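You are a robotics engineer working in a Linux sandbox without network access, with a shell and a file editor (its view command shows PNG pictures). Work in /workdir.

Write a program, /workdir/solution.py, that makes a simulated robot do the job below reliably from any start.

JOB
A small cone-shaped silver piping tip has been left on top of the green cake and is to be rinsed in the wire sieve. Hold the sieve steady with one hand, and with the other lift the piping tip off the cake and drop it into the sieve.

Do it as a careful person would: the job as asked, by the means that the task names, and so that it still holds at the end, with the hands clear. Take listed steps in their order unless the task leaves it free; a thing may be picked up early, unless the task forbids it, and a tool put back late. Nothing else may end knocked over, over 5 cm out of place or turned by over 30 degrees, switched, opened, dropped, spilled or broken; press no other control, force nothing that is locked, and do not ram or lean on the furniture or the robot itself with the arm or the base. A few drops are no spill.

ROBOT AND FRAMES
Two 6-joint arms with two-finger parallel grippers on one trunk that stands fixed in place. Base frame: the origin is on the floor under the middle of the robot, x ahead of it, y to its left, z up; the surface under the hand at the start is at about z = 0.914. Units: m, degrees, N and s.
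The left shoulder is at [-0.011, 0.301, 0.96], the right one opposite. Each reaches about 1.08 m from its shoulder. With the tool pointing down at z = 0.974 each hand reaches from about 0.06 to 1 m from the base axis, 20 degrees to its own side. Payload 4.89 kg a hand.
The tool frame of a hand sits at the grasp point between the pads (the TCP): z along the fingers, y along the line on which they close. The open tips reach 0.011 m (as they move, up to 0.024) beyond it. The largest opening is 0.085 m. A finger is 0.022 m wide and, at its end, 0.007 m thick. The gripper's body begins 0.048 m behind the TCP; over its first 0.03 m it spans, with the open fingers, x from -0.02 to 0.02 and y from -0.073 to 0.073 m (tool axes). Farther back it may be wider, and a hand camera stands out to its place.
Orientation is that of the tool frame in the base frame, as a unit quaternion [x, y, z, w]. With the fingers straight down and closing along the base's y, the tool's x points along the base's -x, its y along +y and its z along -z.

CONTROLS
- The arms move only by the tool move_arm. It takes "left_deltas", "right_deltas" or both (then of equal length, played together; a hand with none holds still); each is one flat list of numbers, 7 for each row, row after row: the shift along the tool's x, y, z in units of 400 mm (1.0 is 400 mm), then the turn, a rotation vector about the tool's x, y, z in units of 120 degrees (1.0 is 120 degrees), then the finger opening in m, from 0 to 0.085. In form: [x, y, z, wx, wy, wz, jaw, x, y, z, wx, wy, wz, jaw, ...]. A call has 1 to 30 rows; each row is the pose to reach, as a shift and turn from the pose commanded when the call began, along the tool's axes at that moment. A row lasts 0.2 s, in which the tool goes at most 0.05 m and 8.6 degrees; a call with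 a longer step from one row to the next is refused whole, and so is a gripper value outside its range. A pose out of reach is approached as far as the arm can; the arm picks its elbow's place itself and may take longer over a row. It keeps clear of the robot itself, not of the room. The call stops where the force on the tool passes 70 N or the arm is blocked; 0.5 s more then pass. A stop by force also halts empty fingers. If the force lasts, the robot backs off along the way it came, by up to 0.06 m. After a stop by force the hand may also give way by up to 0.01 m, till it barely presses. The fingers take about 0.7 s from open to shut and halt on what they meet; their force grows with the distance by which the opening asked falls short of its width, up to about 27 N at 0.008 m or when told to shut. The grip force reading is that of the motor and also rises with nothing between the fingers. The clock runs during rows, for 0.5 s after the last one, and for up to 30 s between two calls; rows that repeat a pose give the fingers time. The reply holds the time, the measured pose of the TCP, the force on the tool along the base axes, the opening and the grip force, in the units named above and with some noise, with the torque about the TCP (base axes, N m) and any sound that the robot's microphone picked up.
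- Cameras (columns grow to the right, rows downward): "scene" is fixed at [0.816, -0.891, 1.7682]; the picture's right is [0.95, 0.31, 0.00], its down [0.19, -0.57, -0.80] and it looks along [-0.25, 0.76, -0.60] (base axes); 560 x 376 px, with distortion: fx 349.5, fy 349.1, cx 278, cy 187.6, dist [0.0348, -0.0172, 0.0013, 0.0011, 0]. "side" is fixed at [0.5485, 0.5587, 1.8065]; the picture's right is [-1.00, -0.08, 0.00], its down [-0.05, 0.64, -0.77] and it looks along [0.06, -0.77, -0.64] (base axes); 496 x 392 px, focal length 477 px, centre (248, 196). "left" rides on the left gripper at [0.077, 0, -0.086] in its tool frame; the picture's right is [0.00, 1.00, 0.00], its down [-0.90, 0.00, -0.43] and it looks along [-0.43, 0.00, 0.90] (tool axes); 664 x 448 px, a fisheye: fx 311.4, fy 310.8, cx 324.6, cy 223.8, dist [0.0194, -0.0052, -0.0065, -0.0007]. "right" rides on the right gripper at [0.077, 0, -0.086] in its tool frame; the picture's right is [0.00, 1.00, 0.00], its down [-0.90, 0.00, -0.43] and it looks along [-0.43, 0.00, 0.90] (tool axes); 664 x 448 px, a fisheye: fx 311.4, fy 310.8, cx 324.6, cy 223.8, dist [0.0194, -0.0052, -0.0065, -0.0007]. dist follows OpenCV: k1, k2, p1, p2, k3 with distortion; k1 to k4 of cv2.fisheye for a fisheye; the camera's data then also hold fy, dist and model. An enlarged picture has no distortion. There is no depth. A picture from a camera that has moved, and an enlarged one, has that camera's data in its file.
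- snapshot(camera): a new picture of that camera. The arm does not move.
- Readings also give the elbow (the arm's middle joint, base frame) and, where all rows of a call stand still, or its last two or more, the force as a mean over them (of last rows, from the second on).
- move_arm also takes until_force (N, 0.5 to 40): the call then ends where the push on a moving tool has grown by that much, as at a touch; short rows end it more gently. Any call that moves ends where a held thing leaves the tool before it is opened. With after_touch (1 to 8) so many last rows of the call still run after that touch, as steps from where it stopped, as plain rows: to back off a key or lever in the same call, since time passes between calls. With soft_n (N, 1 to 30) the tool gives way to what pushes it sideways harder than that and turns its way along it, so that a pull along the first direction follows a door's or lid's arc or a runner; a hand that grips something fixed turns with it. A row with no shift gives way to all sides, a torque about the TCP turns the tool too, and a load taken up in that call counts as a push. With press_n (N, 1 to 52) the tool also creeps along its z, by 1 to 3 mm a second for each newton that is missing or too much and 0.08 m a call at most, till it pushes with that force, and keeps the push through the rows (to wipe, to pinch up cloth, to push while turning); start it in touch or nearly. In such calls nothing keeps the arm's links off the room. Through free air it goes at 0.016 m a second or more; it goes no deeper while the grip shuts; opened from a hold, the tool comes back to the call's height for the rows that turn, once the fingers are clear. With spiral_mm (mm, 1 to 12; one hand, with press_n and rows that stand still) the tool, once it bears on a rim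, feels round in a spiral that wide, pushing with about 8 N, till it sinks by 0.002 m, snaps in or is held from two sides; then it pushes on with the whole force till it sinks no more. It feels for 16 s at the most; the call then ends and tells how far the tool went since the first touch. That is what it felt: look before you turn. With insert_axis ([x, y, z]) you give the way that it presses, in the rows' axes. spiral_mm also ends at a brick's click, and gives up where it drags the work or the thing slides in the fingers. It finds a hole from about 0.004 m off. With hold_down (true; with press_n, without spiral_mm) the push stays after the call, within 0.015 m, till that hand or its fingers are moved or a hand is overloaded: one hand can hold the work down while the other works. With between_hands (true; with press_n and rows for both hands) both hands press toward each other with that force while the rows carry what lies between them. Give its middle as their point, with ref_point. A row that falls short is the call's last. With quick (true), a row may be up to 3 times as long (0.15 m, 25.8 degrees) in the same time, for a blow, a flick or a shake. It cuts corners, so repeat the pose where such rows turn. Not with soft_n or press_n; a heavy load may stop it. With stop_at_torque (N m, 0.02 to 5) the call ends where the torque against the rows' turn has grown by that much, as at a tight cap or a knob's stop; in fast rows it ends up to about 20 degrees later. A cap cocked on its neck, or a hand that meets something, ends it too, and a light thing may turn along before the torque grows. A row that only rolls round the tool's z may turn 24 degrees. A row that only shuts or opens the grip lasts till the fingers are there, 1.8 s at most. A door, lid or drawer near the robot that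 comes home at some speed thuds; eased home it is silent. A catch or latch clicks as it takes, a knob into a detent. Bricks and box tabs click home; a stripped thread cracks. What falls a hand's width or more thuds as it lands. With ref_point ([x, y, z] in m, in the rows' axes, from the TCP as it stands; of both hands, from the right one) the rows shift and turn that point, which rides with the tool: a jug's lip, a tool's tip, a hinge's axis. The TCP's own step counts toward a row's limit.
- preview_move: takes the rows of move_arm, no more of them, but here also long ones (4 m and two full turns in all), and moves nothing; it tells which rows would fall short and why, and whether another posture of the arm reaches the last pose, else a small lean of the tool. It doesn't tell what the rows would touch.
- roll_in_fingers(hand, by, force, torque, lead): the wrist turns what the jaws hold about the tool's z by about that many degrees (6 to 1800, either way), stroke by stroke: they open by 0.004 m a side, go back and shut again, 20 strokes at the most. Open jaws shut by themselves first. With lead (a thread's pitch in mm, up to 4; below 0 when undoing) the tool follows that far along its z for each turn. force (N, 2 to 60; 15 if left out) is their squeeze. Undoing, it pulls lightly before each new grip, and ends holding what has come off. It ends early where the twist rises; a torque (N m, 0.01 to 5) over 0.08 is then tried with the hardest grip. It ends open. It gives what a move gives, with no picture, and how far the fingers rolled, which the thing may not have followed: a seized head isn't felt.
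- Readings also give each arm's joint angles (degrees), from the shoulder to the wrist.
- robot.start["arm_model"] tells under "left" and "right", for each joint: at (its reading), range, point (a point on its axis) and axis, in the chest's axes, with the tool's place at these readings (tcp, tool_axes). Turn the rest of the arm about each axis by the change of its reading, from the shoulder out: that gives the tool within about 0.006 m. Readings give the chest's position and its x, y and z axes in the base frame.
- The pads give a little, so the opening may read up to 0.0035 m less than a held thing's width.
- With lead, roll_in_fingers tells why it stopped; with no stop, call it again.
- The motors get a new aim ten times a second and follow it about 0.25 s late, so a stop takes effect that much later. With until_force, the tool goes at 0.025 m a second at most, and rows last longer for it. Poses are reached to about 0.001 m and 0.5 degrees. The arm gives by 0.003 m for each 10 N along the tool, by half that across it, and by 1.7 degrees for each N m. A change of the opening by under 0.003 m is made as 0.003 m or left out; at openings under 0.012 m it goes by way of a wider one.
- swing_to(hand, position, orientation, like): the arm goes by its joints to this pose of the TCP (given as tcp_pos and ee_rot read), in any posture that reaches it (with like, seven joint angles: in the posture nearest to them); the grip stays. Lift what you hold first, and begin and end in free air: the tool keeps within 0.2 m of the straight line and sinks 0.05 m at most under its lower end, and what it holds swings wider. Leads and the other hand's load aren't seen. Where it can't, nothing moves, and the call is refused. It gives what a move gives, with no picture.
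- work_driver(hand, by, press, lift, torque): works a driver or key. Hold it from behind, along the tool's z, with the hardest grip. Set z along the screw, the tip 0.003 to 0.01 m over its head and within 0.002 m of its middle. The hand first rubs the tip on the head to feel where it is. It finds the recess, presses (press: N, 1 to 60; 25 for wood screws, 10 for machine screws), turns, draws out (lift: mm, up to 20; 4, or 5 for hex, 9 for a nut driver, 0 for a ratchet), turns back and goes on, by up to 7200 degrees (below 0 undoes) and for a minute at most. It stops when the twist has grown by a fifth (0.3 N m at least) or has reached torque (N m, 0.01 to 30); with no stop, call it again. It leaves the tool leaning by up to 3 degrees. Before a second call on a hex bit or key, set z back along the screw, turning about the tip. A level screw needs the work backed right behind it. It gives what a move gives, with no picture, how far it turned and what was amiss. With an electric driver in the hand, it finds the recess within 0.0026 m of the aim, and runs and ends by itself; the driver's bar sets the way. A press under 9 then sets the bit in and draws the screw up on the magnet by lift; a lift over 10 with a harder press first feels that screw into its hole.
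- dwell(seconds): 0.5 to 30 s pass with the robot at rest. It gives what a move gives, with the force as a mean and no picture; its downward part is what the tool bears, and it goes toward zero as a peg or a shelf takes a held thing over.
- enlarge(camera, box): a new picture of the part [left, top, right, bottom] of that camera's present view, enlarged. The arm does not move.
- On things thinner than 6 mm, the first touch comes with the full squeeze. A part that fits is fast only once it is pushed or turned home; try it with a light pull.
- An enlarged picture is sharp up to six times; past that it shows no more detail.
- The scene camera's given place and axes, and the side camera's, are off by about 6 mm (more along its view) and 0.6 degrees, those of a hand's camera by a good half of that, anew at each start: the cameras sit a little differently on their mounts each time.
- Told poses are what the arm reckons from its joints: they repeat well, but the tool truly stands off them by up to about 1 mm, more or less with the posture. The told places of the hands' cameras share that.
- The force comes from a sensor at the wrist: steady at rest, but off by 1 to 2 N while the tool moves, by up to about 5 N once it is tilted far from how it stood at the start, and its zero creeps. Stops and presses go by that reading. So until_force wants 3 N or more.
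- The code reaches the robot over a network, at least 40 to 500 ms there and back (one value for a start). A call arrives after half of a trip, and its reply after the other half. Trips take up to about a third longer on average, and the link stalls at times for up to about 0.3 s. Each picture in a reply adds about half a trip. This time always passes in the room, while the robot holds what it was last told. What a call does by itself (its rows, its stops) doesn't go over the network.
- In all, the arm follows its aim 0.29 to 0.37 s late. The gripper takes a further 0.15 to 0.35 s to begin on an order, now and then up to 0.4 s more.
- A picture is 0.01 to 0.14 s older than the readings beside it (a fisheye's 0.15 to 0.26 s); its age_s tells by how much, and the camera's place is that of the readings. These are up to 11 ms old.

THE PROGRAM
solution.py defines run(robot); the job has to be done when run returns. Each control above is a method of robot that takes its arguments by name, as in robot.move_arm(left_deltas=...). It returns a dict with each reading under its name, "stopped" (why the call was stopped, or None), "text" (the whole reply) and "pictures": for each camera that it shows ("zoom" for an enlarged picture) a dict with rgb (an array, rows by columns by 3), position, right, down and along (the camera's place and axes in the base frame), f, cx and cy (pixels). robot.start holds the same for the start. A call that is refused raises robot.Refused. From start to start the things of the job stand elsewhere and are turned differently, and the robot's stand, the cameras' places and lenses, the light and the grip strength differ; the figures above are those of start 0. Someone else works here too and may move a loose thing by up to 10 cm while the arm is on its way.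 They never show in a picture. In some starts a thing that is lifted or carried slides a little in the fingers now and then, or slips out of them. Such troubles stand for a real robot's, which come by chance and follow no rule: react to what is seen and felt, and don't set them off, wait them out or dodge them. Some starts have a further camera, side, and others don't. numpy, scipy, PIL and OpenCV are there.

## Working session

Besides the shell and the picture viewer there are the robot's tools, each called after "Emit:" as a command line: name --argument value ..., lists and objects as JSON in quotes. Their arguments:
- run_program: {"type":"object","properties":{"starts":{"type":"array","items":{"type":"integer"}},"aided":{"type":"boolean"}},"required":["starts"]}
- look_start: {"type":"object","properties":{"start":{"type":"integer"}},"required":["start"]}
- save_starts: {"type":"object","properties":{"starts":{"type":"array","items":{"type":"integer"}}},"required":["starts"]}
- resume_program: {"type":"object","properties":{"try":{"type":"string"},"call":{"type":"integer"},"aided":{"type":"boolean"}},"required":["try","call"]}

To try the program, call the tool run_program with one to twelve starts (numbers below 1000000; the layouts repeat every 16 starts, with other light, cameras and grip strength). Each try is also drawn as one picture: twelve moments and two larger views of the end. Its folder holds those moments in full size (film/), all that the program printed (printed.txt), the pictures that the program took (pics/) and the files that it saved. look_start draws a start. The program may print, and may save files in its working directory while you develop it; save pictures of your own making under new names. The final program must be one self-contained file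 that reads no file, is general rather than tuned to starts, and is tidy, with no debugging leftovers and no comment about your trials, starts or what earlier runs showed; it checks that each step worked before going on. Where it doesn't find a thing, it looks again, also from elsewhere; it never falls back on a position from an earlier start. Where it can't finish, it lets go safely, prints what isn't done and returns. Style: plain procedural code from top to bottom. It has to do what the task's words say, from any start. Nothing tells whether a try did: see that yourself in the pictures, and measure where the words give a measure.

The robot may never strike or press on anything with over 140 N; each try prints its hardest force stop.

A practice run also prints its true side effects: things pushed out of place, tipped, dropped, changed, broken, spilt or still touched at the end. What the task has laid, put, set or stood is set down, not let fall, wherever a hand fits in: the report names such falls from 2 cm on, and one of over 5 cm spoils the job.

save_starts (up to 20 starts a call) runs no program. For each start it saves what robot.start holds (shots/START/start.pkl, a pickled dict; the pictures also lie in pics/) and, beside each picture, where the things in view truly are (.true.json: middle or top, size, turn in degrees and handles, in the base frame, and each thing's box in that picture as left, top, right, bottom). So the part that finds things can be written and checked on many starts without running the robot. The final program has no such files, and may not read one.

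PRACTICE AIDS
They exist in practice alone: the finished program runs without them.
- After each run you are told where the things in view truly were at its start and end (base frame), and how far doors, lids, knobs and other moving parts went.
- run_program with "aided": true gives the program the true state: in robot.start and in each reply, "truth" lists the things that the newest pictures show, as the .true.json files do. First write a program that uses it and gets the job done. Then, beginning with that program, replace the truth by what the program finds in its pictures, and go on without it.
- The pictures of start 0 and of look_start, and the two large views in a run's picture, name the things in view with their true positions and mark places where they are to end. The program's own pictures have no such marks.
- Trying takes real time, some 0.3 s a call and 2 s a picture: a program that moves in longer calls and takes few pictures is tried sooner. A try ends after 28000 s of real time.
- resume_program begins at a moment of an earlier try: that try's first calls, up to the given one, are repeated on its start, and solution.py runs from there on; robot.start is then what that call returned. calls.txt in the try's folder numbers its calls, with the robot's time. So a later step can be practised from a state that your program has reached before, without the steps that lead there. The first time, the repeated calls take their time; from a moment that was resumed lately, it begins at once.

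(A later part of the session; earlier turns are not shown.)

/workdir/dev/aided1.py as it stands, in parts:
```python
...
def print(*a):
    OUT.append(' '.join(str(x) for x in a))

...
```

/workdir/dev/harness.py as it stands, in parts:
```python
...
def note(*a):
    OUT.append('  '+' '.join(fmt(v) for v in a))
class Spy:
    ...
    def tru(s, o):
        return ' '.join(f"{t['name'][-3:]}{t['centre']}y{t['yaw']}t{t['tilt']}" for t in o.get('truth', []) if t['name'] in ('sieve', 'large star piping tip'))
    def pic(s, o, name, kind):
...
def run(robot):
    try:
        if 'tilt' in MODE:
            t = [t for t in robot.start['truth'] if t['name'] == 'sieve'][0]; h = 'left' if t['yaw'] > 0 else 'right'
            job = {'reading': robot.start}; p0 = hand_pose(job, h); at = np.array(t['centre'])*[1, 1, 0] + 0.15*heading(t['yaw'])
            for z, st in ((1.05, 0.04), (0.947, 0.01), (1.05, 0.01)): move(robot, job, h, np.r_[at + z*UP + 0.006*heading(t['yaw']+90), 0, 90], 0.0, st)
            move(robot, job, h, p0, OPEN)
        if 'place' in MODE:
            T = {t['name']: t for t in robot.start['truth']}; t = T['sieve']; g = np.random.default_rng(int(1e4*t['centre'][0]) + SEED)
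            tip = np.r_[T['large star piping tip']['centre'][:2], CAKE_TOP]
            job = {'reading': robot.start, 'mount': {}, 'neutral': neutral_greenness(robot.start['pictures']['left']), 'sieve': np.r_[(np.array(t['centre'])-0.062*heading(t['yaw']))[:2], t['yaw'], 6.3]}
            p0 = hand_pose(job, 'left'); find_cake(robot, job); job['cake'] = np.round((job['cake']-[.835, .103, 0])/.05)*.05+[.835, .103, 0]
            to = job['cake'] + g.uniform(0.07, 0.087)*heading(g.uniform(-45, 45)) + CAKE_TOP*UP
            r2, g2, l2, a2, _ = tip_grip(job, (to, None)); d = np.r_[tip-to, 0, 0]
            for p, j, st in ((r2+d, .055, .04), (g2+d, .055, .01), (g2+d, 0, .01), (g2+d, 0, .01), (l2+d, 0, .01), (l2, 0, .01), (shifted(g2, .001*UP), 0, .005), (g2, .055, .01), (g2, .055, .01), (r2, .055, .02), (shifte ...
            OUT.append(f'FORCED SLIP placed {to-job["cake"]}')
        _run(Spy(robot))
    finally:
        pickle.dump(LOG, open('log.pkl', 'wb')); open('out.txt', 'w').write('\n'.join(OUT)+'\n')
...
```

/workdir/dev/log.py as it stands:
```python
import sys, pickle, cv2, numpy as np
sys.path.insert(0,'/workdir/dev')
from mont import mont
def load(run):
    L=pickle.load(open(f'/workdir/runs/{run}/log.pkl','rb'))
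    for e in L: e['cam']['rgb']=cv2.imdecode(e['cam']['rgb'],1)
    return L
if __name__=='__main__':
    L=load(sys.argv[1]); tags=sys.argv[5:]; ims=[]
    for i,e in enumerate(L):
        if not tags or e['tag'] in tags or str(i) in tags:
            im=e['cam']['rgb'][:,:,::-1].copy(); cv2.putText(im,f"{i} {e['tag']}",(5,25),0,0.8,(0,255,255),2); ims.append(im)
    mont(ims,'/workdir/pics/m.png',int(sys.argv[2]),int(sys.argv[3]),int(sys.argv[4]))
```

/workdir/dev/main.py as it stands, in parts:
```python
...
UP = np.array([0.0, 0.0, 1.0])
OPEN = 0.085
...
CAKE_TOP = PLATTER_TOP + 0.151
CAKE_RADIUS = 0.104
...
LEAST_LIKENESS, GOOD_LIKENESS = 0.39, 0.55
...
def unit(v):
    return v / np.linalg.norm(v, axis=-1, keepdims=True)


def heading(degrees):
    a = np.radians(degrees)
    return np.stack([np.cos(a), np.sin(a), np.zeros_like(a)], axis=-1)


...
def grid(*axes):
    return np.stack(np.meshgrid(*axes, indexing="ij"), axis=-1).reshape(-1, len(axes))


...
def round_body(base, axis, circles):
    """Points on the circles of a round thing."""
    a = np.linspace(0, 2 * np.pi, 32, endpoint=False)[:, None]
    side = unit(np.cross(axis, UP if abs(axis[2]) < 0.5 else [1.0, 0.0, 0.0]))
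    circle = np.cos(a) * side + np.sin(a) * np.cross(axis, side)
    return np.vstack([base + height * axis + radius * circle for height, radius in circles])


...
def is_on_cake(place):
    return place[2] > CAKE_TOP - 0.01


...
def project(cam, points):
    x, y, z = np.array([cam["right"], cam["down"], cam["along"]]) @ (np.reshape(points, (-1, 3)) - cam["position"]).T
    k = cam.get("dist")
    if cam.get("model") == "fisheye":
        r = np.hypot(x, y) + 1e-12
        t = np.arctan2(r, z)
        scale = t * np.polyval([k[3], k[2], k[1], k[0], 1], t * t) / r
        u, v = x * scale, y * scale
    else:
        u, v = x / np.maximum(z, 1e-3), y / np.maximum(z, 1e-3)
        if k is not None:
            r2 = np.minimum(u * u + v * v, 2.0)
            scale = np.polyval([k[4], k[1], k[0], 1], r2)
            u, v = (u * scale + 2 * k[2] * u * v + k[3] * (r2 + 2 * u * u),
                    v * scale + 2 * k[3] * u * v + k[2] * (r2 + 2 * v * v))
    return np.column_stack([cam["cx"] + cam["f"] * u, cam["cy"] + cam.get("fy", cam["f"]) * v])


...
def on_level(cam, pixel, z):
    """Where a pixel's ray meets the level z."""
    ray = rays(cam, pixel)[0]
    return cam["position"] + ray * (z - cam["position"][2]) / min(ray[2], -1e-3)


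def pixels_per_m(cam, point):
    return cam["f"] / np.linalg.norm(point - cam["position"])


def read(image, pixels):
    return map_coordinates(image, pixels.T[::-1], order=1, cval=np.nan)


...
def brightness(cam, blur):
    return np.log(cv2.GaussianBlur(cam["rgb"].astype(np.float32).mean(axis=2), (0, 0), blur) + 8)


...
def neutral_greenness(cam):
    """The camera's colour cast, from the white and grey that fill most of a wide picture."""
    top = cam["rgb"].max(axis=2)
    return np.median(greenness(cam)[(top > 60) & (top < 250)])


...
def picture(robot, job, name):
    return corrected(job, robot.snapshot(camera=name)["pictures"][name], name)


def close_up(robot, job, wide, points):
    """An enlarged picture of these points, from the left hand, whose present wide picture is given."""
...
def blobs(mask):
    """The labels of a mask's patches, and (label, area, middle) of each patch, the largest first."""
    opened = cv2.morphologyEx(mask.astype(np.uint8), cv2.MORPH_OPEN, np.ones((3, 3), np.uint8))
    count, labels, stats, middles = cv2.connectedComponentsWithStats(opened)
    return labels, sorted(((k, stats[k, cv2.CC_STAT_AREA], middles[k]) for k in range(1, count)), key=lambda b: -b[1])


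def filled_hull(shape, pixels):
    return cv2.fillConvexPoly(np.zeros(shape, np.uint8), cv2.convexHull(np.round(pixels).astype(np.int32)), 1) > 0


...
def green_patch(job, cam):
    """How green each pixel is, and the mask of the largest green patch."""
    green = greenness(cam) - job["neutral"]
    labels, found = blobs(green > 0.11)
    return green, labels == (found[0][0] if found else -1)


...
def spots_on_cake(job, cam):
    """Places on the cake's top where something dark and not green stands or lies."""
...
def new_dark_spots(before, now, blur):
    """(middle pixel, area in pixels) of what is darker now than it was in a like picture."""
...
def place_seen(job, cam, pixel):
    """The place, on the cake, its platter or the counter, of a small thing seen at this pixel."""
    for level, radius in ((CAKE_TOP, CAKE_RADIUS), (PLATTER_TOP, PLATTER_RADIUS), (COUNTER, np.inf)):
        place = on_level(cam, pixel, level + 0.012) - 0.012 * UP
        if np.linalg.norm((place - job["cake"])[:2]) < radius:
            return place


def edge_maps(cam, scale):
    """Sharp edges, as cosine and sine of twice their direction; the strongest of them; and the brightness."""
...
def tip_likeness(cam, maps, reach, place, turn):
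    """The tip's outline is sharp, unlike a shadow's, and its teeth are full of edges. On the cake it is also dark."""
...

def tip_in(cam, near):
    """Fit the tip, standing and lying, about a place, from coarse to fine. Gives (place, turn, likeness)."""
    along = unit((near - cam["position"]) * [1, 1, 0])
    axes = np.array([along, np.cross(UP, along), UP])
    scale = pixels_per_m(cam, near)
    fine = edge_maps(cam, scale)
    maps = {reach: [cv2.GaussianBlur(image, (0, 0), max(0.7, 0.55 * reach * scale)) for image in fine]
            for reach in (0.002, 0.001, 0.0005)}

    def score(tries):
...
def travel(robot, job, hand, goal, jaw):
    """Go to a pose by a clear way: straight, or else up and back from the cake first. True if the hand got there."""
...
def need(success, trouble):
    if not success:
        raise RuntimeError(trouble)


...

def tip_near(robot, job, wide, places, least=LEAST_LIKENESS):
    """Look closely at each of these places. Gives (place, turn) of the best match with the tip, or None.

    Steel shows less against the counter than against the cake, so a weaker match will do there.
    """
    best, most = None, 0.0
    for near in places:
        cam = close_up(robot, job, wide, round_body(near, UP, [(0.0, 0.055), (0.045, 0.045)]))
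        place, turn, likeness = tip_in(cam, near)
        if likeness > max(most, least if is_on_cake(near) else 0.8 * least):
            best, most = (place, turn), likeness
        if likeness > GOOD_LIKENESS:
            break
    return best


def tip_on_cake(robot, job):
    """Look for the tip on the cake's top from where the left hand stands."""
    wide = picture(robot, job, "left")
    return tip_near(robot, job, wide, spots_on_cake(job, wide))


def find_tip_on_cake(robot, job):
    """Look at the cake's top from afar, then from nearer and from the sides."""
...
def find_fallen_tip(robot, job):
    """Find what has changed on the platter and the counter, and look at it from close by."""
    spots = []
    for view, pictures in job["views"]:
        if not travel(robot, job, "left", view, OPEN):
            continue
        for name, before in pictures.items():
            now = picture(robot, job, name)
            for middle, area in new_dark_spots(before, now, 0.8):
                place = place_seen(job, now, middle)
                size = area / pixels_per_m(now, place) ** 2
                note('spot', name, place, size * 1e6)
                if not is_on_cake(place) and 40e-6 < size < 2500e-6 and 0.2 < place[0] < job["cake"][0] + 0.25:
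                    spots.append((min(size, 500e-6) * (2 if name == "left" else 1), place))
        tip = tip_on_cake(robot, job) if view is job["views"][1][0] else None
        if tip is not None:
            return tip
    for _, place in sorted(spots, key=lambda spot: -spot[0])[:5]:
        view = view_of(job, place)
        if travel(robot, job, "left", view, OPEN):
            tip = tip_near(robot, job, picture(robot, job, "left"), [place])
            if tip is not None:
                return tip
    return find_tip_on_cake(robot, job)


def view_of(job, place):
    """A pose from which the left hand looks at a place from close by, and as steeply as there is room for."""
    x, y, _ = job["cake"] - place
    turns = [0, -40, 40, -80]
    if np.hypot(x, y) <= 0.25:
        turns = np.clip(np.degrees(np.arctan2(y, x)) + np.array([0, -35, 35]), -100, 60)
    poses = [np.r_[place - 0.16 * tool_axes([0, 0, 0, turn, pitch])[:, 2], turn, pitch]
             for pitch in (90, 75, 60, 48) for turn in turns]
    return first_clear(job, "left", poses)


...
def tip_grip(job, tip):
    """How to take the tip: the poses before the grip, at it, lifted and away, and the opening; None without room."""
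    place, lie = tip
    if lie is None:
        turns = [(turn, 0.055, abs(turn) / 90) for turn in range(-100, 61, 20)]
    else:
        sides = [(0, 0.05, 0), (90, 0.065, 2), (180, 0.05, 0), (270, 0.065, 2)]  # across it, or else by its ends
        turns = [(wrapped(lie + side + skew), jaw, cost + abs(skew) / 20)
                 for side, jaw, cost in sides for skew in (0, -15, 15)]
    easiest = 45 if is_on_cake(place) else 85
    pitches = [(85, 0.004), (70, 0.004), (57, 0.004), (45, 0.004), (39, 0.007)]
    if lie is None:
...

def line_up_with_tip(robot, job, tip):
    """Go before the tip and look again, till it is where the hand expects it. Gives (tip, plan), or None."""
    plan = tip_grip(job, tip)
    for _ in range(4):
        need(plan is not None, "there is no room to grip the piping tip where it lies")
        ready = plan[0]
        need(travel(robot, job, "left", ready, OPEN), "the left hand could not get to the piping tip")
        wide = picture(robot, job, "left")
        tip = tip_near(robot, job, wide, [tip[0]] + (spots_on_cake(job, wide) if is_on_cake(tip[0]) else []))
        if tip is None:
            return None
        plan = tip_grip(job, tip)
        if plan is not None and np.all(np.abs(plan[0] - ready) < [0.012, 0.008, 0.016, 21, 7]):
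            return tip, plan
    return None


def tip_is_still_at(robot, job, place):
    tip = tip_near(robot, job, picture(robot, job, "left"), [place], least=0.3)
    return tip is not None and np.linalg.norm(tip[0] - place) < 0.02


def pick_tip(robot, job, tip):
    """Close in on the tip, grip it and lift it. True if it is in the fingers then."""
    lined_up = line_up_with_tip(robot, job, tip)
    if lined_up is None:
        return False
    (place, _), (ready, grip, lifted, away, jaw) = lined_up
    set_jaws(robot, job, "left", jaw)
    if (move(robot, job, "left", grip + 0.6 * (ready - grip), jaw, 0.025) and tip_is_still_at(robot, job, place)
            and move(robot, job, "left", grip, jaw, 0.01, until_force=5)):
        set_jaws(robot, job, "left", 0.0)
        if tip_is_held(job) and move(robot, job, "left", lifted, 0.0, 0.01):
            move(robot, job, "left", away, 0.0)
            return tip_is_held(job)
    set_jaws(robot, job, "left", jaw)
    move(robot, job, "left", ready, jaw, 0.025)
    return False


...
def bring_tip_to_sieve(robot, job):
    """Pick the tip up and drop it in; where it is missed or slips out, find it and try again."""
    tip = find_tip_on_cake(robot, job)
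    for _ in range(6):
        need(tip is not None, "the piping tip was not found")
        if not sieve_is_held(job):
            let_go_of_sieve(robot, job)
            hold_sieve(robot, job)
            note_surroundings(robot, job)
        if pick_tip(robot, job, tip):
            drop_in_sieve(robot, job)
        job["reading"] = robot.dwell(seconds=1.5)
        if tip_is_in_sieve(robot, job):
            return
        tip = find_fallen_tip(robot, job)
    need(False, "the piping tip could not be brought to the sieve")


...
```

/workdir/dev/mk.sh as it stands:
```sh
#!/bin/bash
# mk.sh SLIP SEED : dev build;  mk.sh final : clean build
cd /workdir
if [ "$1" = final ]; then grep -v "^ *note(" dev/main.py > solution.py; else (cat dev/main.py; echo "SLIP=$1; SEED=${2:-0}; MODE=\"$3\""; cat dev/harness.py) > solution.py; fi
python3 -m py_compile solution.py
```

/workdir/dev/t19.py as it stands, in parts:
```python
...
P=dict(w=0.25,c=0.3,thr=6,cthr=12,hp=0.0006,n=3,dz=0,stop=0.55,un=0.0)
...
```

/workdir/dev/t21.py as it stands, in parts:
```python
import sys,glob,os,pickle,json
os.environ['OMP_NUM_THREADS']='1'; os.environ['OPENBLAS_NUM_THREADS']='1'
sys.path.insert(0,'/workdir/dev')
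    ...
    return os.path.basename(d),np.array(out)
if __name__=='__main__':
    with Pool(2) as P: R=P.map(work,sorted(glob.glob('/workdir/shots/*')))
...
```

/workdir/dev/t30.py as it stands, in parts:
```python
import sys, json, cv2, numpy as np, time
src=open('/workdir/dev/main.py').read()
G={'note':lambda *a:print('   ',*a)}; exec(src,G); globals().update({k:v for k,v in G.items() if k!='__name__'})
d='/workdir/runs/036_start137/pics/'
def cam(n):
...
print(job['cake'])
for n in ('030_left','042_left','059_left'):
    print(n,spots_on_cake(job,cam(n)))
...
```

View /workdir/pics/m.png

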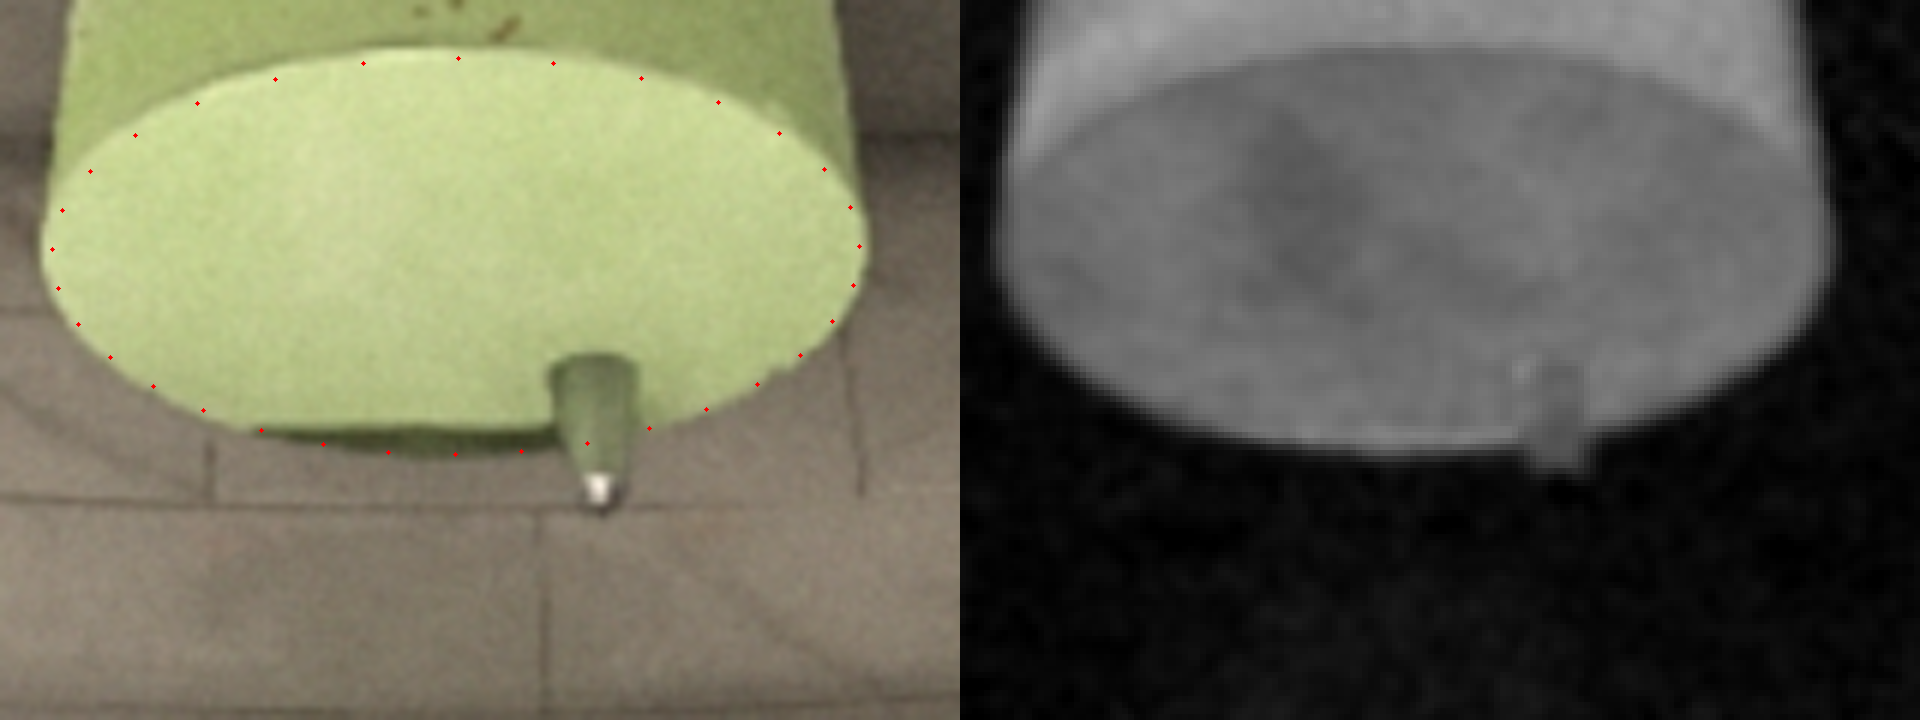

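```bash
cd /workdir; cat > dev/mkset2.py <<'E'
import sys,glob,pickle,cv2,numpy as np
sys.path.insert(0,'/workdir/dev')
import main as M
from main import *
M.note=lambda *a:None
out=[]
for f in sorted(glob.glob('/workdir/runs/*/log.pkl')):
    run=f.split('/')[-2]
    try: L=pickle.load(open(f,'rb'))
    except Exception as e: continue
    im=cv2.imread(f.replace('log.pkl','pics/000_left.png'))
    if im is None: continue
    neutral=neutral_greenness({'rgb':im[:,:,::-1]})
    for i,e in enumerate(L):
        if not e['tag'].startswith('left') or 'truth' not in e: continue
        if not any(k in e['tag'] for k in ('tip_on_cake','line_up','still_at')): continue
        T=e['truth']; t=T.get('large star piping tip'); ck=[v for k,v in T.items() if 'cake' in k]
        if not ck: continue
        out.append(dict(run=run,i=i,tag=e['tag'],cam=e['cam'],tip=t,cake=ck[0],neutral=neutral,read=e['read']))
print(len(out)); print(out[0]['cake'],out[0]['tip'])
import collections; print(collections.Counter(o['tag'] for o in out))
pickle.dump(out,open('/workdir/dev/cakeset.pkl','wb'))
E
python3 dev/mkset2.py
```

```text
398
{'name': 'green cake', 'centre': [0.885, 0.103, 1.122], 'size': [0.208, 0.208, 0.151], 'yaw': -90.0, 'tilt': 0, 'foot_top_z': [1.046, 1.197]} {'name': 'large star piping tip', 'centre': [0.819, 0.083, 1.218], 'size': [0.025, 0.025, 0.042], 'yaw': 45.0, 'tilt': 0, 'foot_top_z': [1.197, 1.239]}
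Counter({'left:bring_tip_to_sieve/pick_tip/line_up_with_tip': 90, 'left:bring_tip_to_sieve/pick_tip/tip_is_still_at': 87, 'left:bring_tip_to_sieve/find_tip_on_cake/tip_on_cake': 83, 'left:do_job/pick_tip/tip_on_cake': 42, 'left:do_job/find_tip_on_cake/tip_on_cake': 30, 'left:bring_tip_to_sieve/find_fallen_tip/tip_on_cake': 24, 'left:find_fallen_tip/find_tip_on_cake/tip_on_cake': 23, 'left:do_job/find_fallen_tip/tip_on_cake': 16, 'left:pick_tip/line_up_with_tip/tip_on_cake': 3})
```

```bash
cd /workdir; cat > dev/t31.py <<'E'
import sys,os,pickle,time,json
os.environ['OMP_NUM_THREADS']='1'; os.environ['OPENBLAS_NUM_THREADS']='1'
sys.path.insert(0,'/workdir/dev')
import numpy as np, cv2
cv2.setNumThreads(1)
import main as M
from main import *
from multiprocessing import Pool
M.note=lambda *a: None
S=[s for s in pickle.load(open('/workdir/dev/cakeset.pkl','rb')) if s['tip'] and s['tip']['centre'][2]>1.2 and np.hypot(*(np.array(s['tip']['centre'])-s['cake']['centre'])[:2])<0.1 and 'position' in s['cam']]
d='/workdir/runs/036_start137/pics/'
for n in ('042_left','059_left'):
    j=json.load(open(d+n+'.json')); j['rgb']=cv2.imencode('.png',cv2.imread(d+n+'.png')[:,:,::-1])[1]
    S.append(dict(run='137',i=n,tag='x',cam=j,tip=dict(centre=[.98,.191,1.218],tilt=0),cake=dict(centre=[.935,.153]),neutral=neutral_greenness({'rgb':cv2.imread(d+'000_left.png')[:,:,::-1]})))
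def scan(job,cam):
    top=job['cake']+CAKE_TOP*UP
    maps=edge_maps(cam,pixels_per_m(cam,top))
    places=[top+s for s in grid(np.arange(-0.1,0.1,0.005),np.arange(-0.1,0.1,0.003),[0.]) if np.linalg.norm(s)<CAKE_RADIUS-0.008]
    maps=[cv2.GaussianBlur(m,(0,0),max(0.7,0.55*0.002*pixels_per_m(cam,top))) for m in maps]
    v=[tip_likeness(cam,maps,0.002,p,None) for p in places]
    return [places[int(np.argmax(v))]]
def hat(job,cam):
    green, patch = green_patch(job, cam)
    top = filled_hull(patch.shape, project(cam, round_body(job["cake"], UP, [(CAKE_TOP, CAKE_RADIUS - 0.004)])))
    if (patch & top).sum() < 200: return []
    light = brightness(cam, 1.0)
    inside = top & filled_hull(patch.shape, np.argwhere(patch)[:, ::-1])
    k=2*int(0.02*pixels_per_m(cam,job['cake']+CAKE_TOP*UP))+1
    dark=cv2.morphologyEx(light,cv2.MORPH_BLACKHAT,np.ones((1,k),np.uint8))
    odd = inside & (dark>0.25)
    places = [(on_level(cam, middle, CAKE_TOP + 0.012), area) for _, area, middle in blobs(odd)[1][:3]]
    return [place - 0.012 * UP for place, area in places if area / pixels_per_m(cam, place) ** 2 > 15e-6]
def work(k):
    s=S[k]; c=dict(s['cam']); c['rgb']=cv2.imdecode(c['rgb'],1); c['position']=np.array(c['position'])
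    job=dict(neutral=s['neutral'],cake=np.r_[s['cake']['centre'][:2],0]+[0.002,0,0])
    tr=np.r_[s['tip']['centre'][:2],CAKE_TOP]
    al=unit((tr-c['position'])*[1,1,0]); ac=np.cross(UP,al)
    res=[]
    for f in (spots_on_cake,hat,scan):
        t0=time.process_time(); P=f(job,c)
        hit=[i for i,p in enumerate(P) if abs((p-tr)@al)<0.036 and abs((p-tr)@ac)<0.028]
        res.append((hit[0] if hit else -1,len(P),time.process_time()-t0))
    return k,res
if __name__=='__main__':
    with Pool(2) as P: R=P.map(work,range(len(S)),4)
    print(len(R))
    for j,n in enumerate(('spots','hat','scan')):
        print(n,'miss',sum(r[j][0]<0 for _,r in R),'first',sum(r[j][0]==0 for _,r in R),'n',np.mean([r[j][1] for _,r in R]),'t',np.mean([r[j][2] for _,r in R]))
    for k,r in R:
        if min(x[0] for x in r)<0: s=S[k]; print(k,s['run'],s['i'],s['tag'][-16:],'tilt',s['tip']['tilt'],np.round(np.array(s['tip']['centre'][:2])-s['cake']['centre'][:2],3),round(s['cam']['position'][2],2),[x[0] for x in r])
E
time python3 dev/t31.py
```

```text
363
spots miss 34 first 327 n 1.0137741046831956 t 0.02280738284297534
hat miss 18 first 337 n 1.5399449035812671 t 0.022713224564737924
scan miss 0 first 363 n 1.0 t 1.1469682157024792
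15 007_start12 13 cake/tip_on_cake tilt 0 [-0.036  0.037] 1.42 [-1, 0, 0]
37 008_start1 33 _tip/tip_on_cake tilt 0 [ 0.002 -0.013] 1.42 [-1, 0, 0]
39 008_start15 13 cake/tip_on_cake tilt 0 [-0.02   0.017] 1.42 [-1, 0, 0]
60 009_start12 17 cake/tip_on_cake tilt 0 [-0.036  0.037] 1.42 [-1, 0, 0]
89 012_start0 18 cake/tip_on_cake tilt 0 [0.066 0.038] 1.34 [0, -1, 0]
90 012_start0 20 line_up_with_tip tilt 0 [0.066 0.038] 1.27 [-1, -1, 0]
91 012_start0 22 /tip_is_still_at tilt 0 [ 0.023 -0.032] 1.25 [0, -1, 0]
99 012_start4 17 cake/tip_on_cake tilt 0 [ 0.076 -0.034] 1.42 [0, -1, 0]
100 012_start4 19 cake/tip_on_cake tilt 0 [ 0.076 -0.034] 1.34 [1, -1, 0]
101 012_start4 21 line_up_with_tip tilt 0 [ 0.076 -0.034] 1.27 [-1, 2, 0]
102 012_start4 23 /tip_is_still_at tilt 0 [ 0.076 -0.034] 1.25 [-1, -1, 0]
103 012_start6 17 cake/tip_on_cake tilt 0 [0.056 0.045] 1.42 [-1, 0, 0]
105 012_start6 22 /tip_is_still_at tilt 0 [0.056 0.045] 1.25 [-1, -1, 0]
108 013_start0 21 /tip_is_still_at tilt 0 [ 0.017 -0.052] 1.27 [-1, -1, 0]
223 016_start47 17 cake/tip_on_cake tilt 0 [-0.02   0.017] 1.42 [-1, 0, 0]
240 017_start31 21 /tip_is_still_at tilt 0 [0.046 0.033] 1.26 [-1, 2, 0]
242 017_start31 30 cake/tip_on_cake tilt 0 [0.046 0.033] 1.42 [-1, 0, 0]
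245 017_start31 35 /tip_is_still_at tilt 0 [0.046 0.033] 1.26 [0, -1, 0]
247 017_start31 44 cake/tip_on_cake tilt 0 [0.046 0.033] 1.42 [-1, 0, 0]
250 017_start31 49 /tip_is_still_at tilt 0 [0.046 0.033] 1.26 [0, -1, 0]
256 017_start31 81 _tip/tip_on_cake tilt 0 [0.046 0.033] 1.42 [-1, 0, 0]
257 017_start31 82 cake/tip_on_cake tilt 0 [0.046 0.033] 1.42 [-1, 0, 0]
275 020_start31 19 line_up_with_tip tilt 0 [ 0.078 -0.001] 1.27 [-1, -1, 0]
277 020_start32 19 line_up_with_tip tilt 0 [ 0.062 -0.037] 1.27 [0, -1, 0]
278 020_start32 21 /tip_is_still_at tilt 0 [ 0.062 -0.037] 1.25 [-1, -1, 0]
279 020_start33 17 cake/tip_on_cake tilt 0 [0.07  0.008] 1.42 [-1, 0, 0]
280 020_start33 20 line_up_with_tip tilt 0 [0.07  0.008] 1.27 [-1, 0, 0]
281 020_start33 22 /tip_is_still_at tilt 0 [0.07  0.008] 1.25 [-1, 1, 0]
282 020_start43 17 cake/tip_on_cake tilt 0 [0.076 0.009] 1.42 [-1, 0, 0]
283 020_start43 20 line_up_with_tip tilt 0 [0.076 0.009] 1.27 [-1, 0, 0]
285 020_start57 18 cake/tip_on_cake tilt 0 [0.068 0.039] 1.34 [-1, 0, 0]
287 020_start57 21 line_up_with_tip tilt 0 [0.068 0.039] 1.27 [-1, -1, 0]
288 020_start57 23 /tip_is_still_at tilt 0 [0.068 0.039] 1.25 [-1, -1, 0]
294 021_start31 20 line_up_with_tip tilt 0 [ 0.079 -0.002] 1.27 [-1, -1, 0]
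295 021_start31 22 /tip_is_still_at tilt 0 [ 0.079 -0.002] 1.25 [-1, -1, 0]
301 021_start47 20 line_up_with_tip tilt 0 [ 0.079 -0.002] 1.27 [-1, 2, 0]
302 021_start47 22 /tip_is_still_at tilt 0 [ 0.079 -0.002] 1.25 [-1, -1, 0]
312 022_start54 17 cake/tip_on_cake tilt 0 [-0.053  0.025] 1.42 [-1, 0, 0]
334 024_start101 25 cake/tip_on_cake tilt 0 [-0.02  -0.024] 1.42 [-1, 0, 0]
355 029_start69 35 cake/tip_on_cake tilt 0 [-0.02  -0.024] 1.42 [-1, 0, 0]
362 137 059_left x tilt 0 [0.045 0.038] 1.42 [-1, 0, 0]
real	3m41.538s
user	7m13.366s
sys	0m3.097s
```

```bash
cd /workdir; cat > dev/t32.py <<'E'
from t31 import *
ly=[k for k,s in enumerate(S) if s['tip']['tilt']>30]
print(len(ly),[(S[k]['run'],S[k]['i']) for k in ly])
for k in ly: print(work(k))
E
cd dev; python3 t32.py; time python3 t18.py; cat t22.py
```

```text
4 [('012_start11', 17), ('012_start11', 19), ('012_start11', 21), ('012_start11', 23)]
(95, [(0, 1, 0.016472430999999954), (0, 2, 0.015699893999999937), (0, 1, 0.8244002060000001)])
(96, [(0, 1, 0.019565378000000022), (0, 1, 0.01985932400000001), (0, 1, 0.8516136649999999)])
(97, [(0, 1, 0.019296322999999838), (0, 1, 0.019474066000000345), (0, 1, 0.7912433939999999)])
(98, [(0, 1, 0.021610083000000113), (0, 1, 0.02075522399999974), (0, 1, 0.8037144399999998)])
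stand 99 low [(193, np.float64(0.51)), (192, np.float64(0.53)), (201, np.float64(0.54)), (229, np.float64(0.56)), (217, np.float64(0.57)), (191, np.float64(0.57)), (131, np.float64(0.59)), (175, np.float64(0.6))] med 0.69 err [0.0001 0.0001 0.    ] [0.0018 0.0009 0.    ]
lie 20 low [(84, np.float64(0.5)), (85, np.float64(0.51)), (65, np.float64(0.51)), (61, np.float64(0.55)), (59, np.float64(0.56)), (58, np.float64(0.56)), (115, np.float64(0.57)), (60, np.float64(0.57))] med 0.59 err [-0.0015 -0.0007  0.    ] [0.0041 0.0037 0.    ]
neg 13 [(125, np.float64(0.35), False), (108, np.float64(0.3), True), (237, np.float64(0.27), True), (34, np.float64(0.26), True), (130, np.float64(0.21), False), (190, np.float64(0.13), True), (158, np.float64(0.12), False), (264, np.float64(0.01), True)] t 3.255598986104478
import sys; sys.path.insert(0,'/workdir/dev')
import numpy as np, main as M
from main import *
from log import load
M.note=lambda *a: None
for run,cake,sv in (('020_start31',[.880,.153,0],[.45,.127,-87,6.3]),('020_start43',[.930,.203,0],[.575,-.045,-91,6.3]),('020_start32',[.930,.103,0],[.48,-.25,-95,6.3])):
    L=load(run); rd=[e['read'] for e in L if 'tip_near' in e['tag']][0]
    job=dict(reading=rd,cake=np.array(cake),sieve=np.array(sv))
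    for r in (0.06,0.08,0.097):
        o=[]
        for a in range(-120,121,20):
            p=tip_grip(job,(job['cake']+r*heading(a)+CAKE_TOP*UP,None)); o.append('--' if p is None else f'{p[1][4]:.0f}/{p[1][3]:.0f}')
        print(run,r,' '.join(o))
real	3m47.211s
user	7m19.391s
sys	0m1.571s
```

```bash
cd /workdir; grep -h "^  tip " runs/0{14,15,16,17,18,19,20,21,22,24,25,26,27,28,29,30,31,34,35}_*/out.txt 2>/dev/null | awk '{z=$4; sub(/\]/,"",z); k=(z>1.1)?"cake":"low"; b=int($NF*20)/20; c[k" "b]++} END{for(k in c) print k, c[k]}' | sort -k1,1 -k2,2n
```

```text
cake 0.05 1
cake 0.15 4
cake 0.2 9
cake 0.25 22
cake 0.3 13
cake 0.4 2
cake 0.5 9
cake 0.55 35
cake 0.6 44
cake 0.65 48
cake 0.7 34
cake 0.75 10
low 0.05 3
low 0.1 1
low 0.15 2
low 0.2 1
low 0.25 2
low 0.3 2
low 0.35 12
low 0.4 2
low 0.45 4
low 0.5 1
low 0.55 1
low 0.65 1
```

```bash
cd /workdir; for f in runs/0{14,15,16,17,18,19,20,21,22}_*/out.txt; do grep -B2 "^  tip .* 0.914\]\|^  tip .* 1.046\]" $f | grep -o "tip\[.*\]y[-0-9.]*t[0-9]*\|^  tip .*" | tr '\n' ' ' | sed "s|  tip|\n   ->|g" | sed "s|^|$(basename $(dirname $f)) |" | grep -- "->" | cut -c1-130; done | head -70
```

```text
017_start31    -> [0.796 0.6288 0.914] None 0.1439 [0.8022 0.6745 0.914] -167.5 0.2569 tip[0.931, 0.186, 1.218]y-97.0t0 tip[0.931,
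017_start31    -> [0.7878 0.5525 0.914] None 0.0228 [0.7865 0.6017 0.914] -106 0.07406 tip[0.931, 0.186, 1.218]y-97.0t0 tip[0.931,
017_start31    -> [0.7614 0.5021 0.914] None 0.02299 [0.6856 0.5423 0.914] 108 0.1129 tip[0.931, 0.186, 1.218]y-97.0t0 tip[0.931, 
017_start31    -> [1.089 0.4599 0.914] None 0.01378 [1.065 0.4689 0.914] -64.5 0.0605 tip[0.931, 0.186, 1.218]y-97.0t0 tip[0.931, 
017_start31    -> [1.036 0.4437 0.914] None 0.02058 [1.061 0.3868 0.914] 64.5 0.07014 tip[0.931, 0.186, 1.218]y-97.0t0 tip[0.931, 
017_start31    -> [0.4665 0.2196 0.914] None 0.2728 [0.4662 0.2246 0.914] 88 0.4116 
022_start51    -> [0.5245 0.1361 0.914] 114 0.4756 
022_start52    -> [0.3874 0.1325 0.914] None 0.3956 tip[0.388, 0.131, 0.935]y-55.0t0 tip[0.388, 0.131, 0.935]y-55.0t0 
022_start52    -> [0.3874 0.1323 0.914] None 0.3583 tip[0.388, 0.131, 0.935]y-55.0t0 tip[0.388, 0.131, 0.935]y-55.0t0 
022_start52    -> [0.3871 0.1323 0.914] None 0.3973 tip[0.388, 0.131, 0.935]y-55.0t0 tip[0.388, 0.131, 0.935]y-55.0t0 
022_start52    -> [0.3871 0.132 0.914] None 0.377 tip[0.388, 0.131, 0.935]y-55.0t0 tip[0.388, 0.131, 0.935]y-55.0t0 
022_start52    -> [0.3872 0.1324 0.914] None 0.3716 tip[0.388, 0.131, 0.935]y-55.0t0 tip[0.388, 0.131, 0.935]y-55.0t0 
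022_start52    -> [0.3866 0.1325 0.914] None 0.3753 tip[0.388, 0.131, 0.935]y-55.0t0 tip[0.388, 0.131, 0.935]y-55.0t0 
022_start52    -> [0.3872 0.1326 0.914] None 0.3945 tip[0.388, 0.131, 0.935]y-55.0t0 tip[0.388, 0.131, 0.935]y-55.0t0 
022_start52    -> [0.3872 0.1324 0.914] None 0.3445 tip[0.388, 0.131, 0.935]y-55.0t0 tip[0.388, 0.131, 0.935]y-55.0t0 
022_start52    -> [0.3875 0.1324 0.914] None 0.3735 tip[0.388, 0.131, 0.935]y-55.0t0 tip[0.388, 0.131, 0.935]y-55.0t0 
022_start52    -> [0.3867 0.1322 0.914] None 0.3925 tip[0.388, 0.131, 0.935]y-55.0t0 tip[0.388, 0.131, 0.935]y-55.0t0 
022_start52    -> [0.3867 0.1322 0.914] None 0.3712 tip[0.388, 0.131, 0.935]y-55.0t0 tip[0.388, 0.131, 0.935]y-55.0t0 
022_start52    -> [0.3875 0.1324 0.914] None 0.4011 tip[0.388, 0.131, 0.935]y-55.0t0 tip[0.388, 0.131, 0.935]y-55.0t0 
022_start52    -> [0.389 0.1323 0.914] None 0.3588 tip[0.388, 0.131, 0.935]y-55.0t0 tip[0.388, 0.131, 0.935]y-55.0t0 
022_start52    -> [0.3858 0.1323 0.914] None 0.3939 
022_start53    -> [0.4727 -0.0242 0.914] 86.5 0.5147 
022_start54    -> [0.7283 0.3357 0.914] 20 0.2747 
022_start56    -> [0.4839 0.165 0.914] -164.5 0.5611 tip[0.481, 0.164, 0.924]y-96.0t98 tip[0.481, 0.164, 0.924]y-96.0t98 
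022_start56    -> [0.4877 0.1675 0.914] -163 0.4566 tip[0.481, 0.164, 0.924]y-96.0t98 tip[0.481, 0.164, 0.924]y-96.0t98 
022_start56    -> [0.4877 0.1675 0.914] -162.5 0.4791 
022_start58    -> [0.5425 -0.008 0.914] -63 0.4939 tip[0.526, -0.021, 0.924]y74.0t98 tip[0.526, -0.021, 0.924]y74.0t98 
022_start58    -> [0.5292 -0.0249 0.914] 117 0.6966 
022_start59    -> [0.4262 0.5838 0.914] 97 0.1838 tip[-0.019, 0.122, 0.149]y106.0t98 tip[-0.019, 0.122, 0.149]y106.0t98 
022_start59    -> [0.8245 0.1414 0.914] None 0.1725 tip[-0.019, 0.122, 0.149]y106.0t98 tip[-0.019, 0.122, 0.149]y106.0t98 
022_start59    -> [0.3783 0.5155 0.914] -149 0.2232 tip[-0.019, 0.122, 0.149]y106.0t98 tip[-0.019, 0.122, 0.149]y106.0t98 
022_start59    -> [1.032 1.026 0.914] 0 0.33 grep: runs/018_*/out.txt: No such file or directory
grep: runs/019_*/out.txt: No such file or directory
```

```bash
cd /workdir; cp dev/main.py dev/main_v2.py; python3 - <<'E'
s=open('dev/main.py').read()
def rep(a,b):
    global s
    assert s.count(a)==1,(s.count(a),a)
    s=s.replace(a,b)

rep('''def tip_in(cam, near):
    """Fit the tip''','''def places_on_cake(job, cam):
    """Where the tip may be on the cake. Steel can mirror the green, so the whole top is searched for its outline too."""
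    middle = job["cake"] + CAKE_TOP * UP
    scale = pixels_per_m(cam, middle)
    maps = [cv2.GaussianBlur(image, (0, 0), max(0.7, 0.0011 * scale)) for image in edge_maps(cam, scale)]
    shifts = grid(np.arange(-0.1, 0.1, 0.005), np.arange(-0.1, 0.1, 0.003), [0.0])
    places = middle + shifts[np.linalg.norm(shifts, axis=1) < CAKE_RADIUS - 0.008]
    return [max(places, key=lambda place: tip_likeness(cam, maps, 0.002, place, None)), *spots_on_cake(job, cam)]


def tip_in(cam, near):
    """Fit the tip''')

a=s.index('def tip_near(robot'); b=s.index('def view_of(job')
s=s[:a]+'''def tip_near(robot, job, wide, places):
    """Look closely at these places till the tip is seen plainly. Gives (place, turn, likeness) of the best match.

    Steel shows less against the counter than against the cake, so a match counts for more there.
    """
    matches = []
    for near in places:
        cam = close_up(robot, job, wide, round_body(near, UP, [(0.0, 0.055), (0.045, 0.045)]))
        place, turn, likeness = tip_in(cam, near)
        matches.append((place, turn, likeness if is_on_cake(near) else likeness / 0.8))
        if matches[-1][2] > GOOD_LIKENESS:
            break
    return max(matches, key=lambda match: match[2])


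def find_tip(robot, job, spots):
    """Look at the cake's top from afar, at these spots off the cake, and at the top from nearer and from the sides.

    Gives the best match that the hand has room to grip, or None.
    """
    nearer = [np.r_[job["cake"] - 0.17 * heading(turn) + 1.32 * UP, turn, 50] for turn in (0, -35, 20)]
    looks = [(job["views"][1][0], None), *[(view_of(job, spot), [spot]) for spot in spots],
             *[(view, None) for view in nearer]]
    best, most = None, LEAST_LIKENESS
    for view, places in looks:
        if most <= GOOD_LIKENESS and travel(robot, job, "left", view, OPEN):
            wide = picture(robot, job, "left")
            tip = tip_near(robot, job, wide, places or places_on_cake(job, wide))
            if tip[2] > most and tip_grip(job, tip) is not None:
                best, most = tip, tip[2]
    return best


def changed_spots(robot, job):
    """The places on the platter and the counter where a fallen tip most likely lies, by what has changed there."""
    spots = []
    for view, pictures in job["views"]:
        if not travel(robot, job, "left", view, OPEN):
            continue
        for name, before in pictures.items():
            now = picture(robot, job, name)
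            for middle, area in new_dark_spots(before, now, 0.8):
                place = place_seen(job, now, middle)
                size = area / pixels_per_m(now, place) ** 2
                note('spot', name, place, size * 1e6)
                if not is_on_cake(place) and 40e-6 < size < 2500e-6 and 0.2 < place[0] < job["cake"][0] + 0.25:
                    spots.append((min(size, 500e-6) * (2 if name == "left" else 1), place))
    return [place for _, place in sorted(spots, key=lambda spot: -spot[0])[:5]]


'''+s[b:]

rep('''    place, lie = tip
''','''    place, lie, _ = tip
''')
a=s.index('def line_up_with_tip('); b=s.index('def pick_tip(')
s=s[:a]+'''def line_up_with_tip(robot, job, tip):
    """Go before the tip and look again, till it is where the hand expects it. Gives (place, plan), or None."""
    plan = tip_grip(job, tip)
    for _ in range(4):
        if plan is None or not travel(robot, job, "left", plan[0], OPEN):
            return None
        wide = picture(robot, job, "left")
        tip = tip_near(robot, job, wide, [tip[0]])
        if tip[2] < GOOD_LIKENESS and is_on_cake(tip[0]):
            tip = max(tip, tip_near(robot, job, wide, places_on_cake(job, wide)), key=lambda match: match[2])
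        if tip[2] < LEAST_LIKENESS:
            return None
        ready, plan = plan[0], tip_grip(job, tip)
        if plan is not None and np.all(np.abs(plan[0] - ready) < [0.012, 0.008, 0.016, 21, 7]):
            return tip[0], plan
    return None


def tip_is_still_at(robot, job, place):
    seen, _, likeness = tip_near(robot, job, picture(robot, job, "left"), [place])
    return likeness > 0.3 and np.linalg.norm(seen - place) < 0.02


'''+s[b:]
rep('''    (place, _), (ready, grip''','''    place, (ready, grip''')
rep('''    tip = find_tip_on_cake(robot, job)
    for _ in range(6):
        need(tip is not None, "the piping tip was not found")
''','''    spots = []
    for _ in range(6):
        tip = find_tip(robot, job, spots)
        need(tip is not None, "it was not found anywhere that the hand has room to grip it")
''')
rep('''        tip = find_fallen_tip(robot, job)
''','''        spots = changed_spots(robot, job)
''')
open('dev/main.py','w').write(s)
h=open('dev/harness.py').read().replace('tip_grip(job, (to, None))','tip_grip(job, (to, None, 1))'); open('dev/harness.py','w').write(h)
E
grep -n "tip_on_cake\|find_fallen" dev/main.py dev/harness.py dev/sum.py; sed -n '/^def bring_tip/,/^def run/p' dev/main.py; dev/mk.sh None; cat dev/sum.py
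```

```text
def bring_tip_to_sieve(robot, job):
    """Pick the tip up and drop it in; where it is missed or slips out, find it and try again."""
    spots = []
    for _ in range(6):
        tip = find_tip(robot, job, spots)
        need(tip is not None, "it was not found anywhere that the hand has room to grip it")
        if not sieve_is_held(job):
            let_go_of_sieve(robot, job)
            hold_sieve(robot, job)
            note_surroundings(robot, job)
        if pick_tip(robot, job, tip):
            drop_in_sieve(robot, job)
        job["reading"] = robot.dwell(seconds=1.5)
        if tip_is_in_sieve(robot, job):
            return
        spots = changed_spots(robot, job)
    need(False, "the piping tip could not be brought to the sieve")


def run(robot):
import sys,glob,re
for d in sorted(glob.glob(f'/workdir/runs/{sys.argv[1]}_start*'),key=lambda d:int(d.split('start')[-1])):
    L=open(d+'/out.txt').read().split('\n')
    print('==',d.split('/')[-1], open(d+'/printed.txt').read().strip()[:150])
    on=len(sys.argv)>2
    for l in L:
        if 'SLIP' in l or 'left the tool' in l: on=True
        if not on: continue
        if l.startswith('  pic'):
            t=l[l.find('tip['):] if 'tip[' in l else ''
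            if t and t!=globals().get('last'): print('   T',t); last=t
        elif (l.startswith("  spot") and 0.2<float(l.split("[")[1].split()[0])<1.1 and float(l.split()[-1])>100) or l.startswith(('  tip','  bowl','  grip','FORCED')) or "['" in l: print(l[:170])
```

```bash
cd /workdir; python3 - <<'E'
s=open('dev/main.py').read()
a='''        if plan is None or not travel(robot, job, "left", plan[0], OPEN):
            return None
'''
b='''        if plan is None:
            return None
        need(travel(robot, job, "left", plan[0], OPEN), "the left hand could not get to the piping tip")
'''
assert a in s
open('dev/main.py','w').write(s.replace(a,b))
E
dev/mk.sh None
```

```text
(no output)
```

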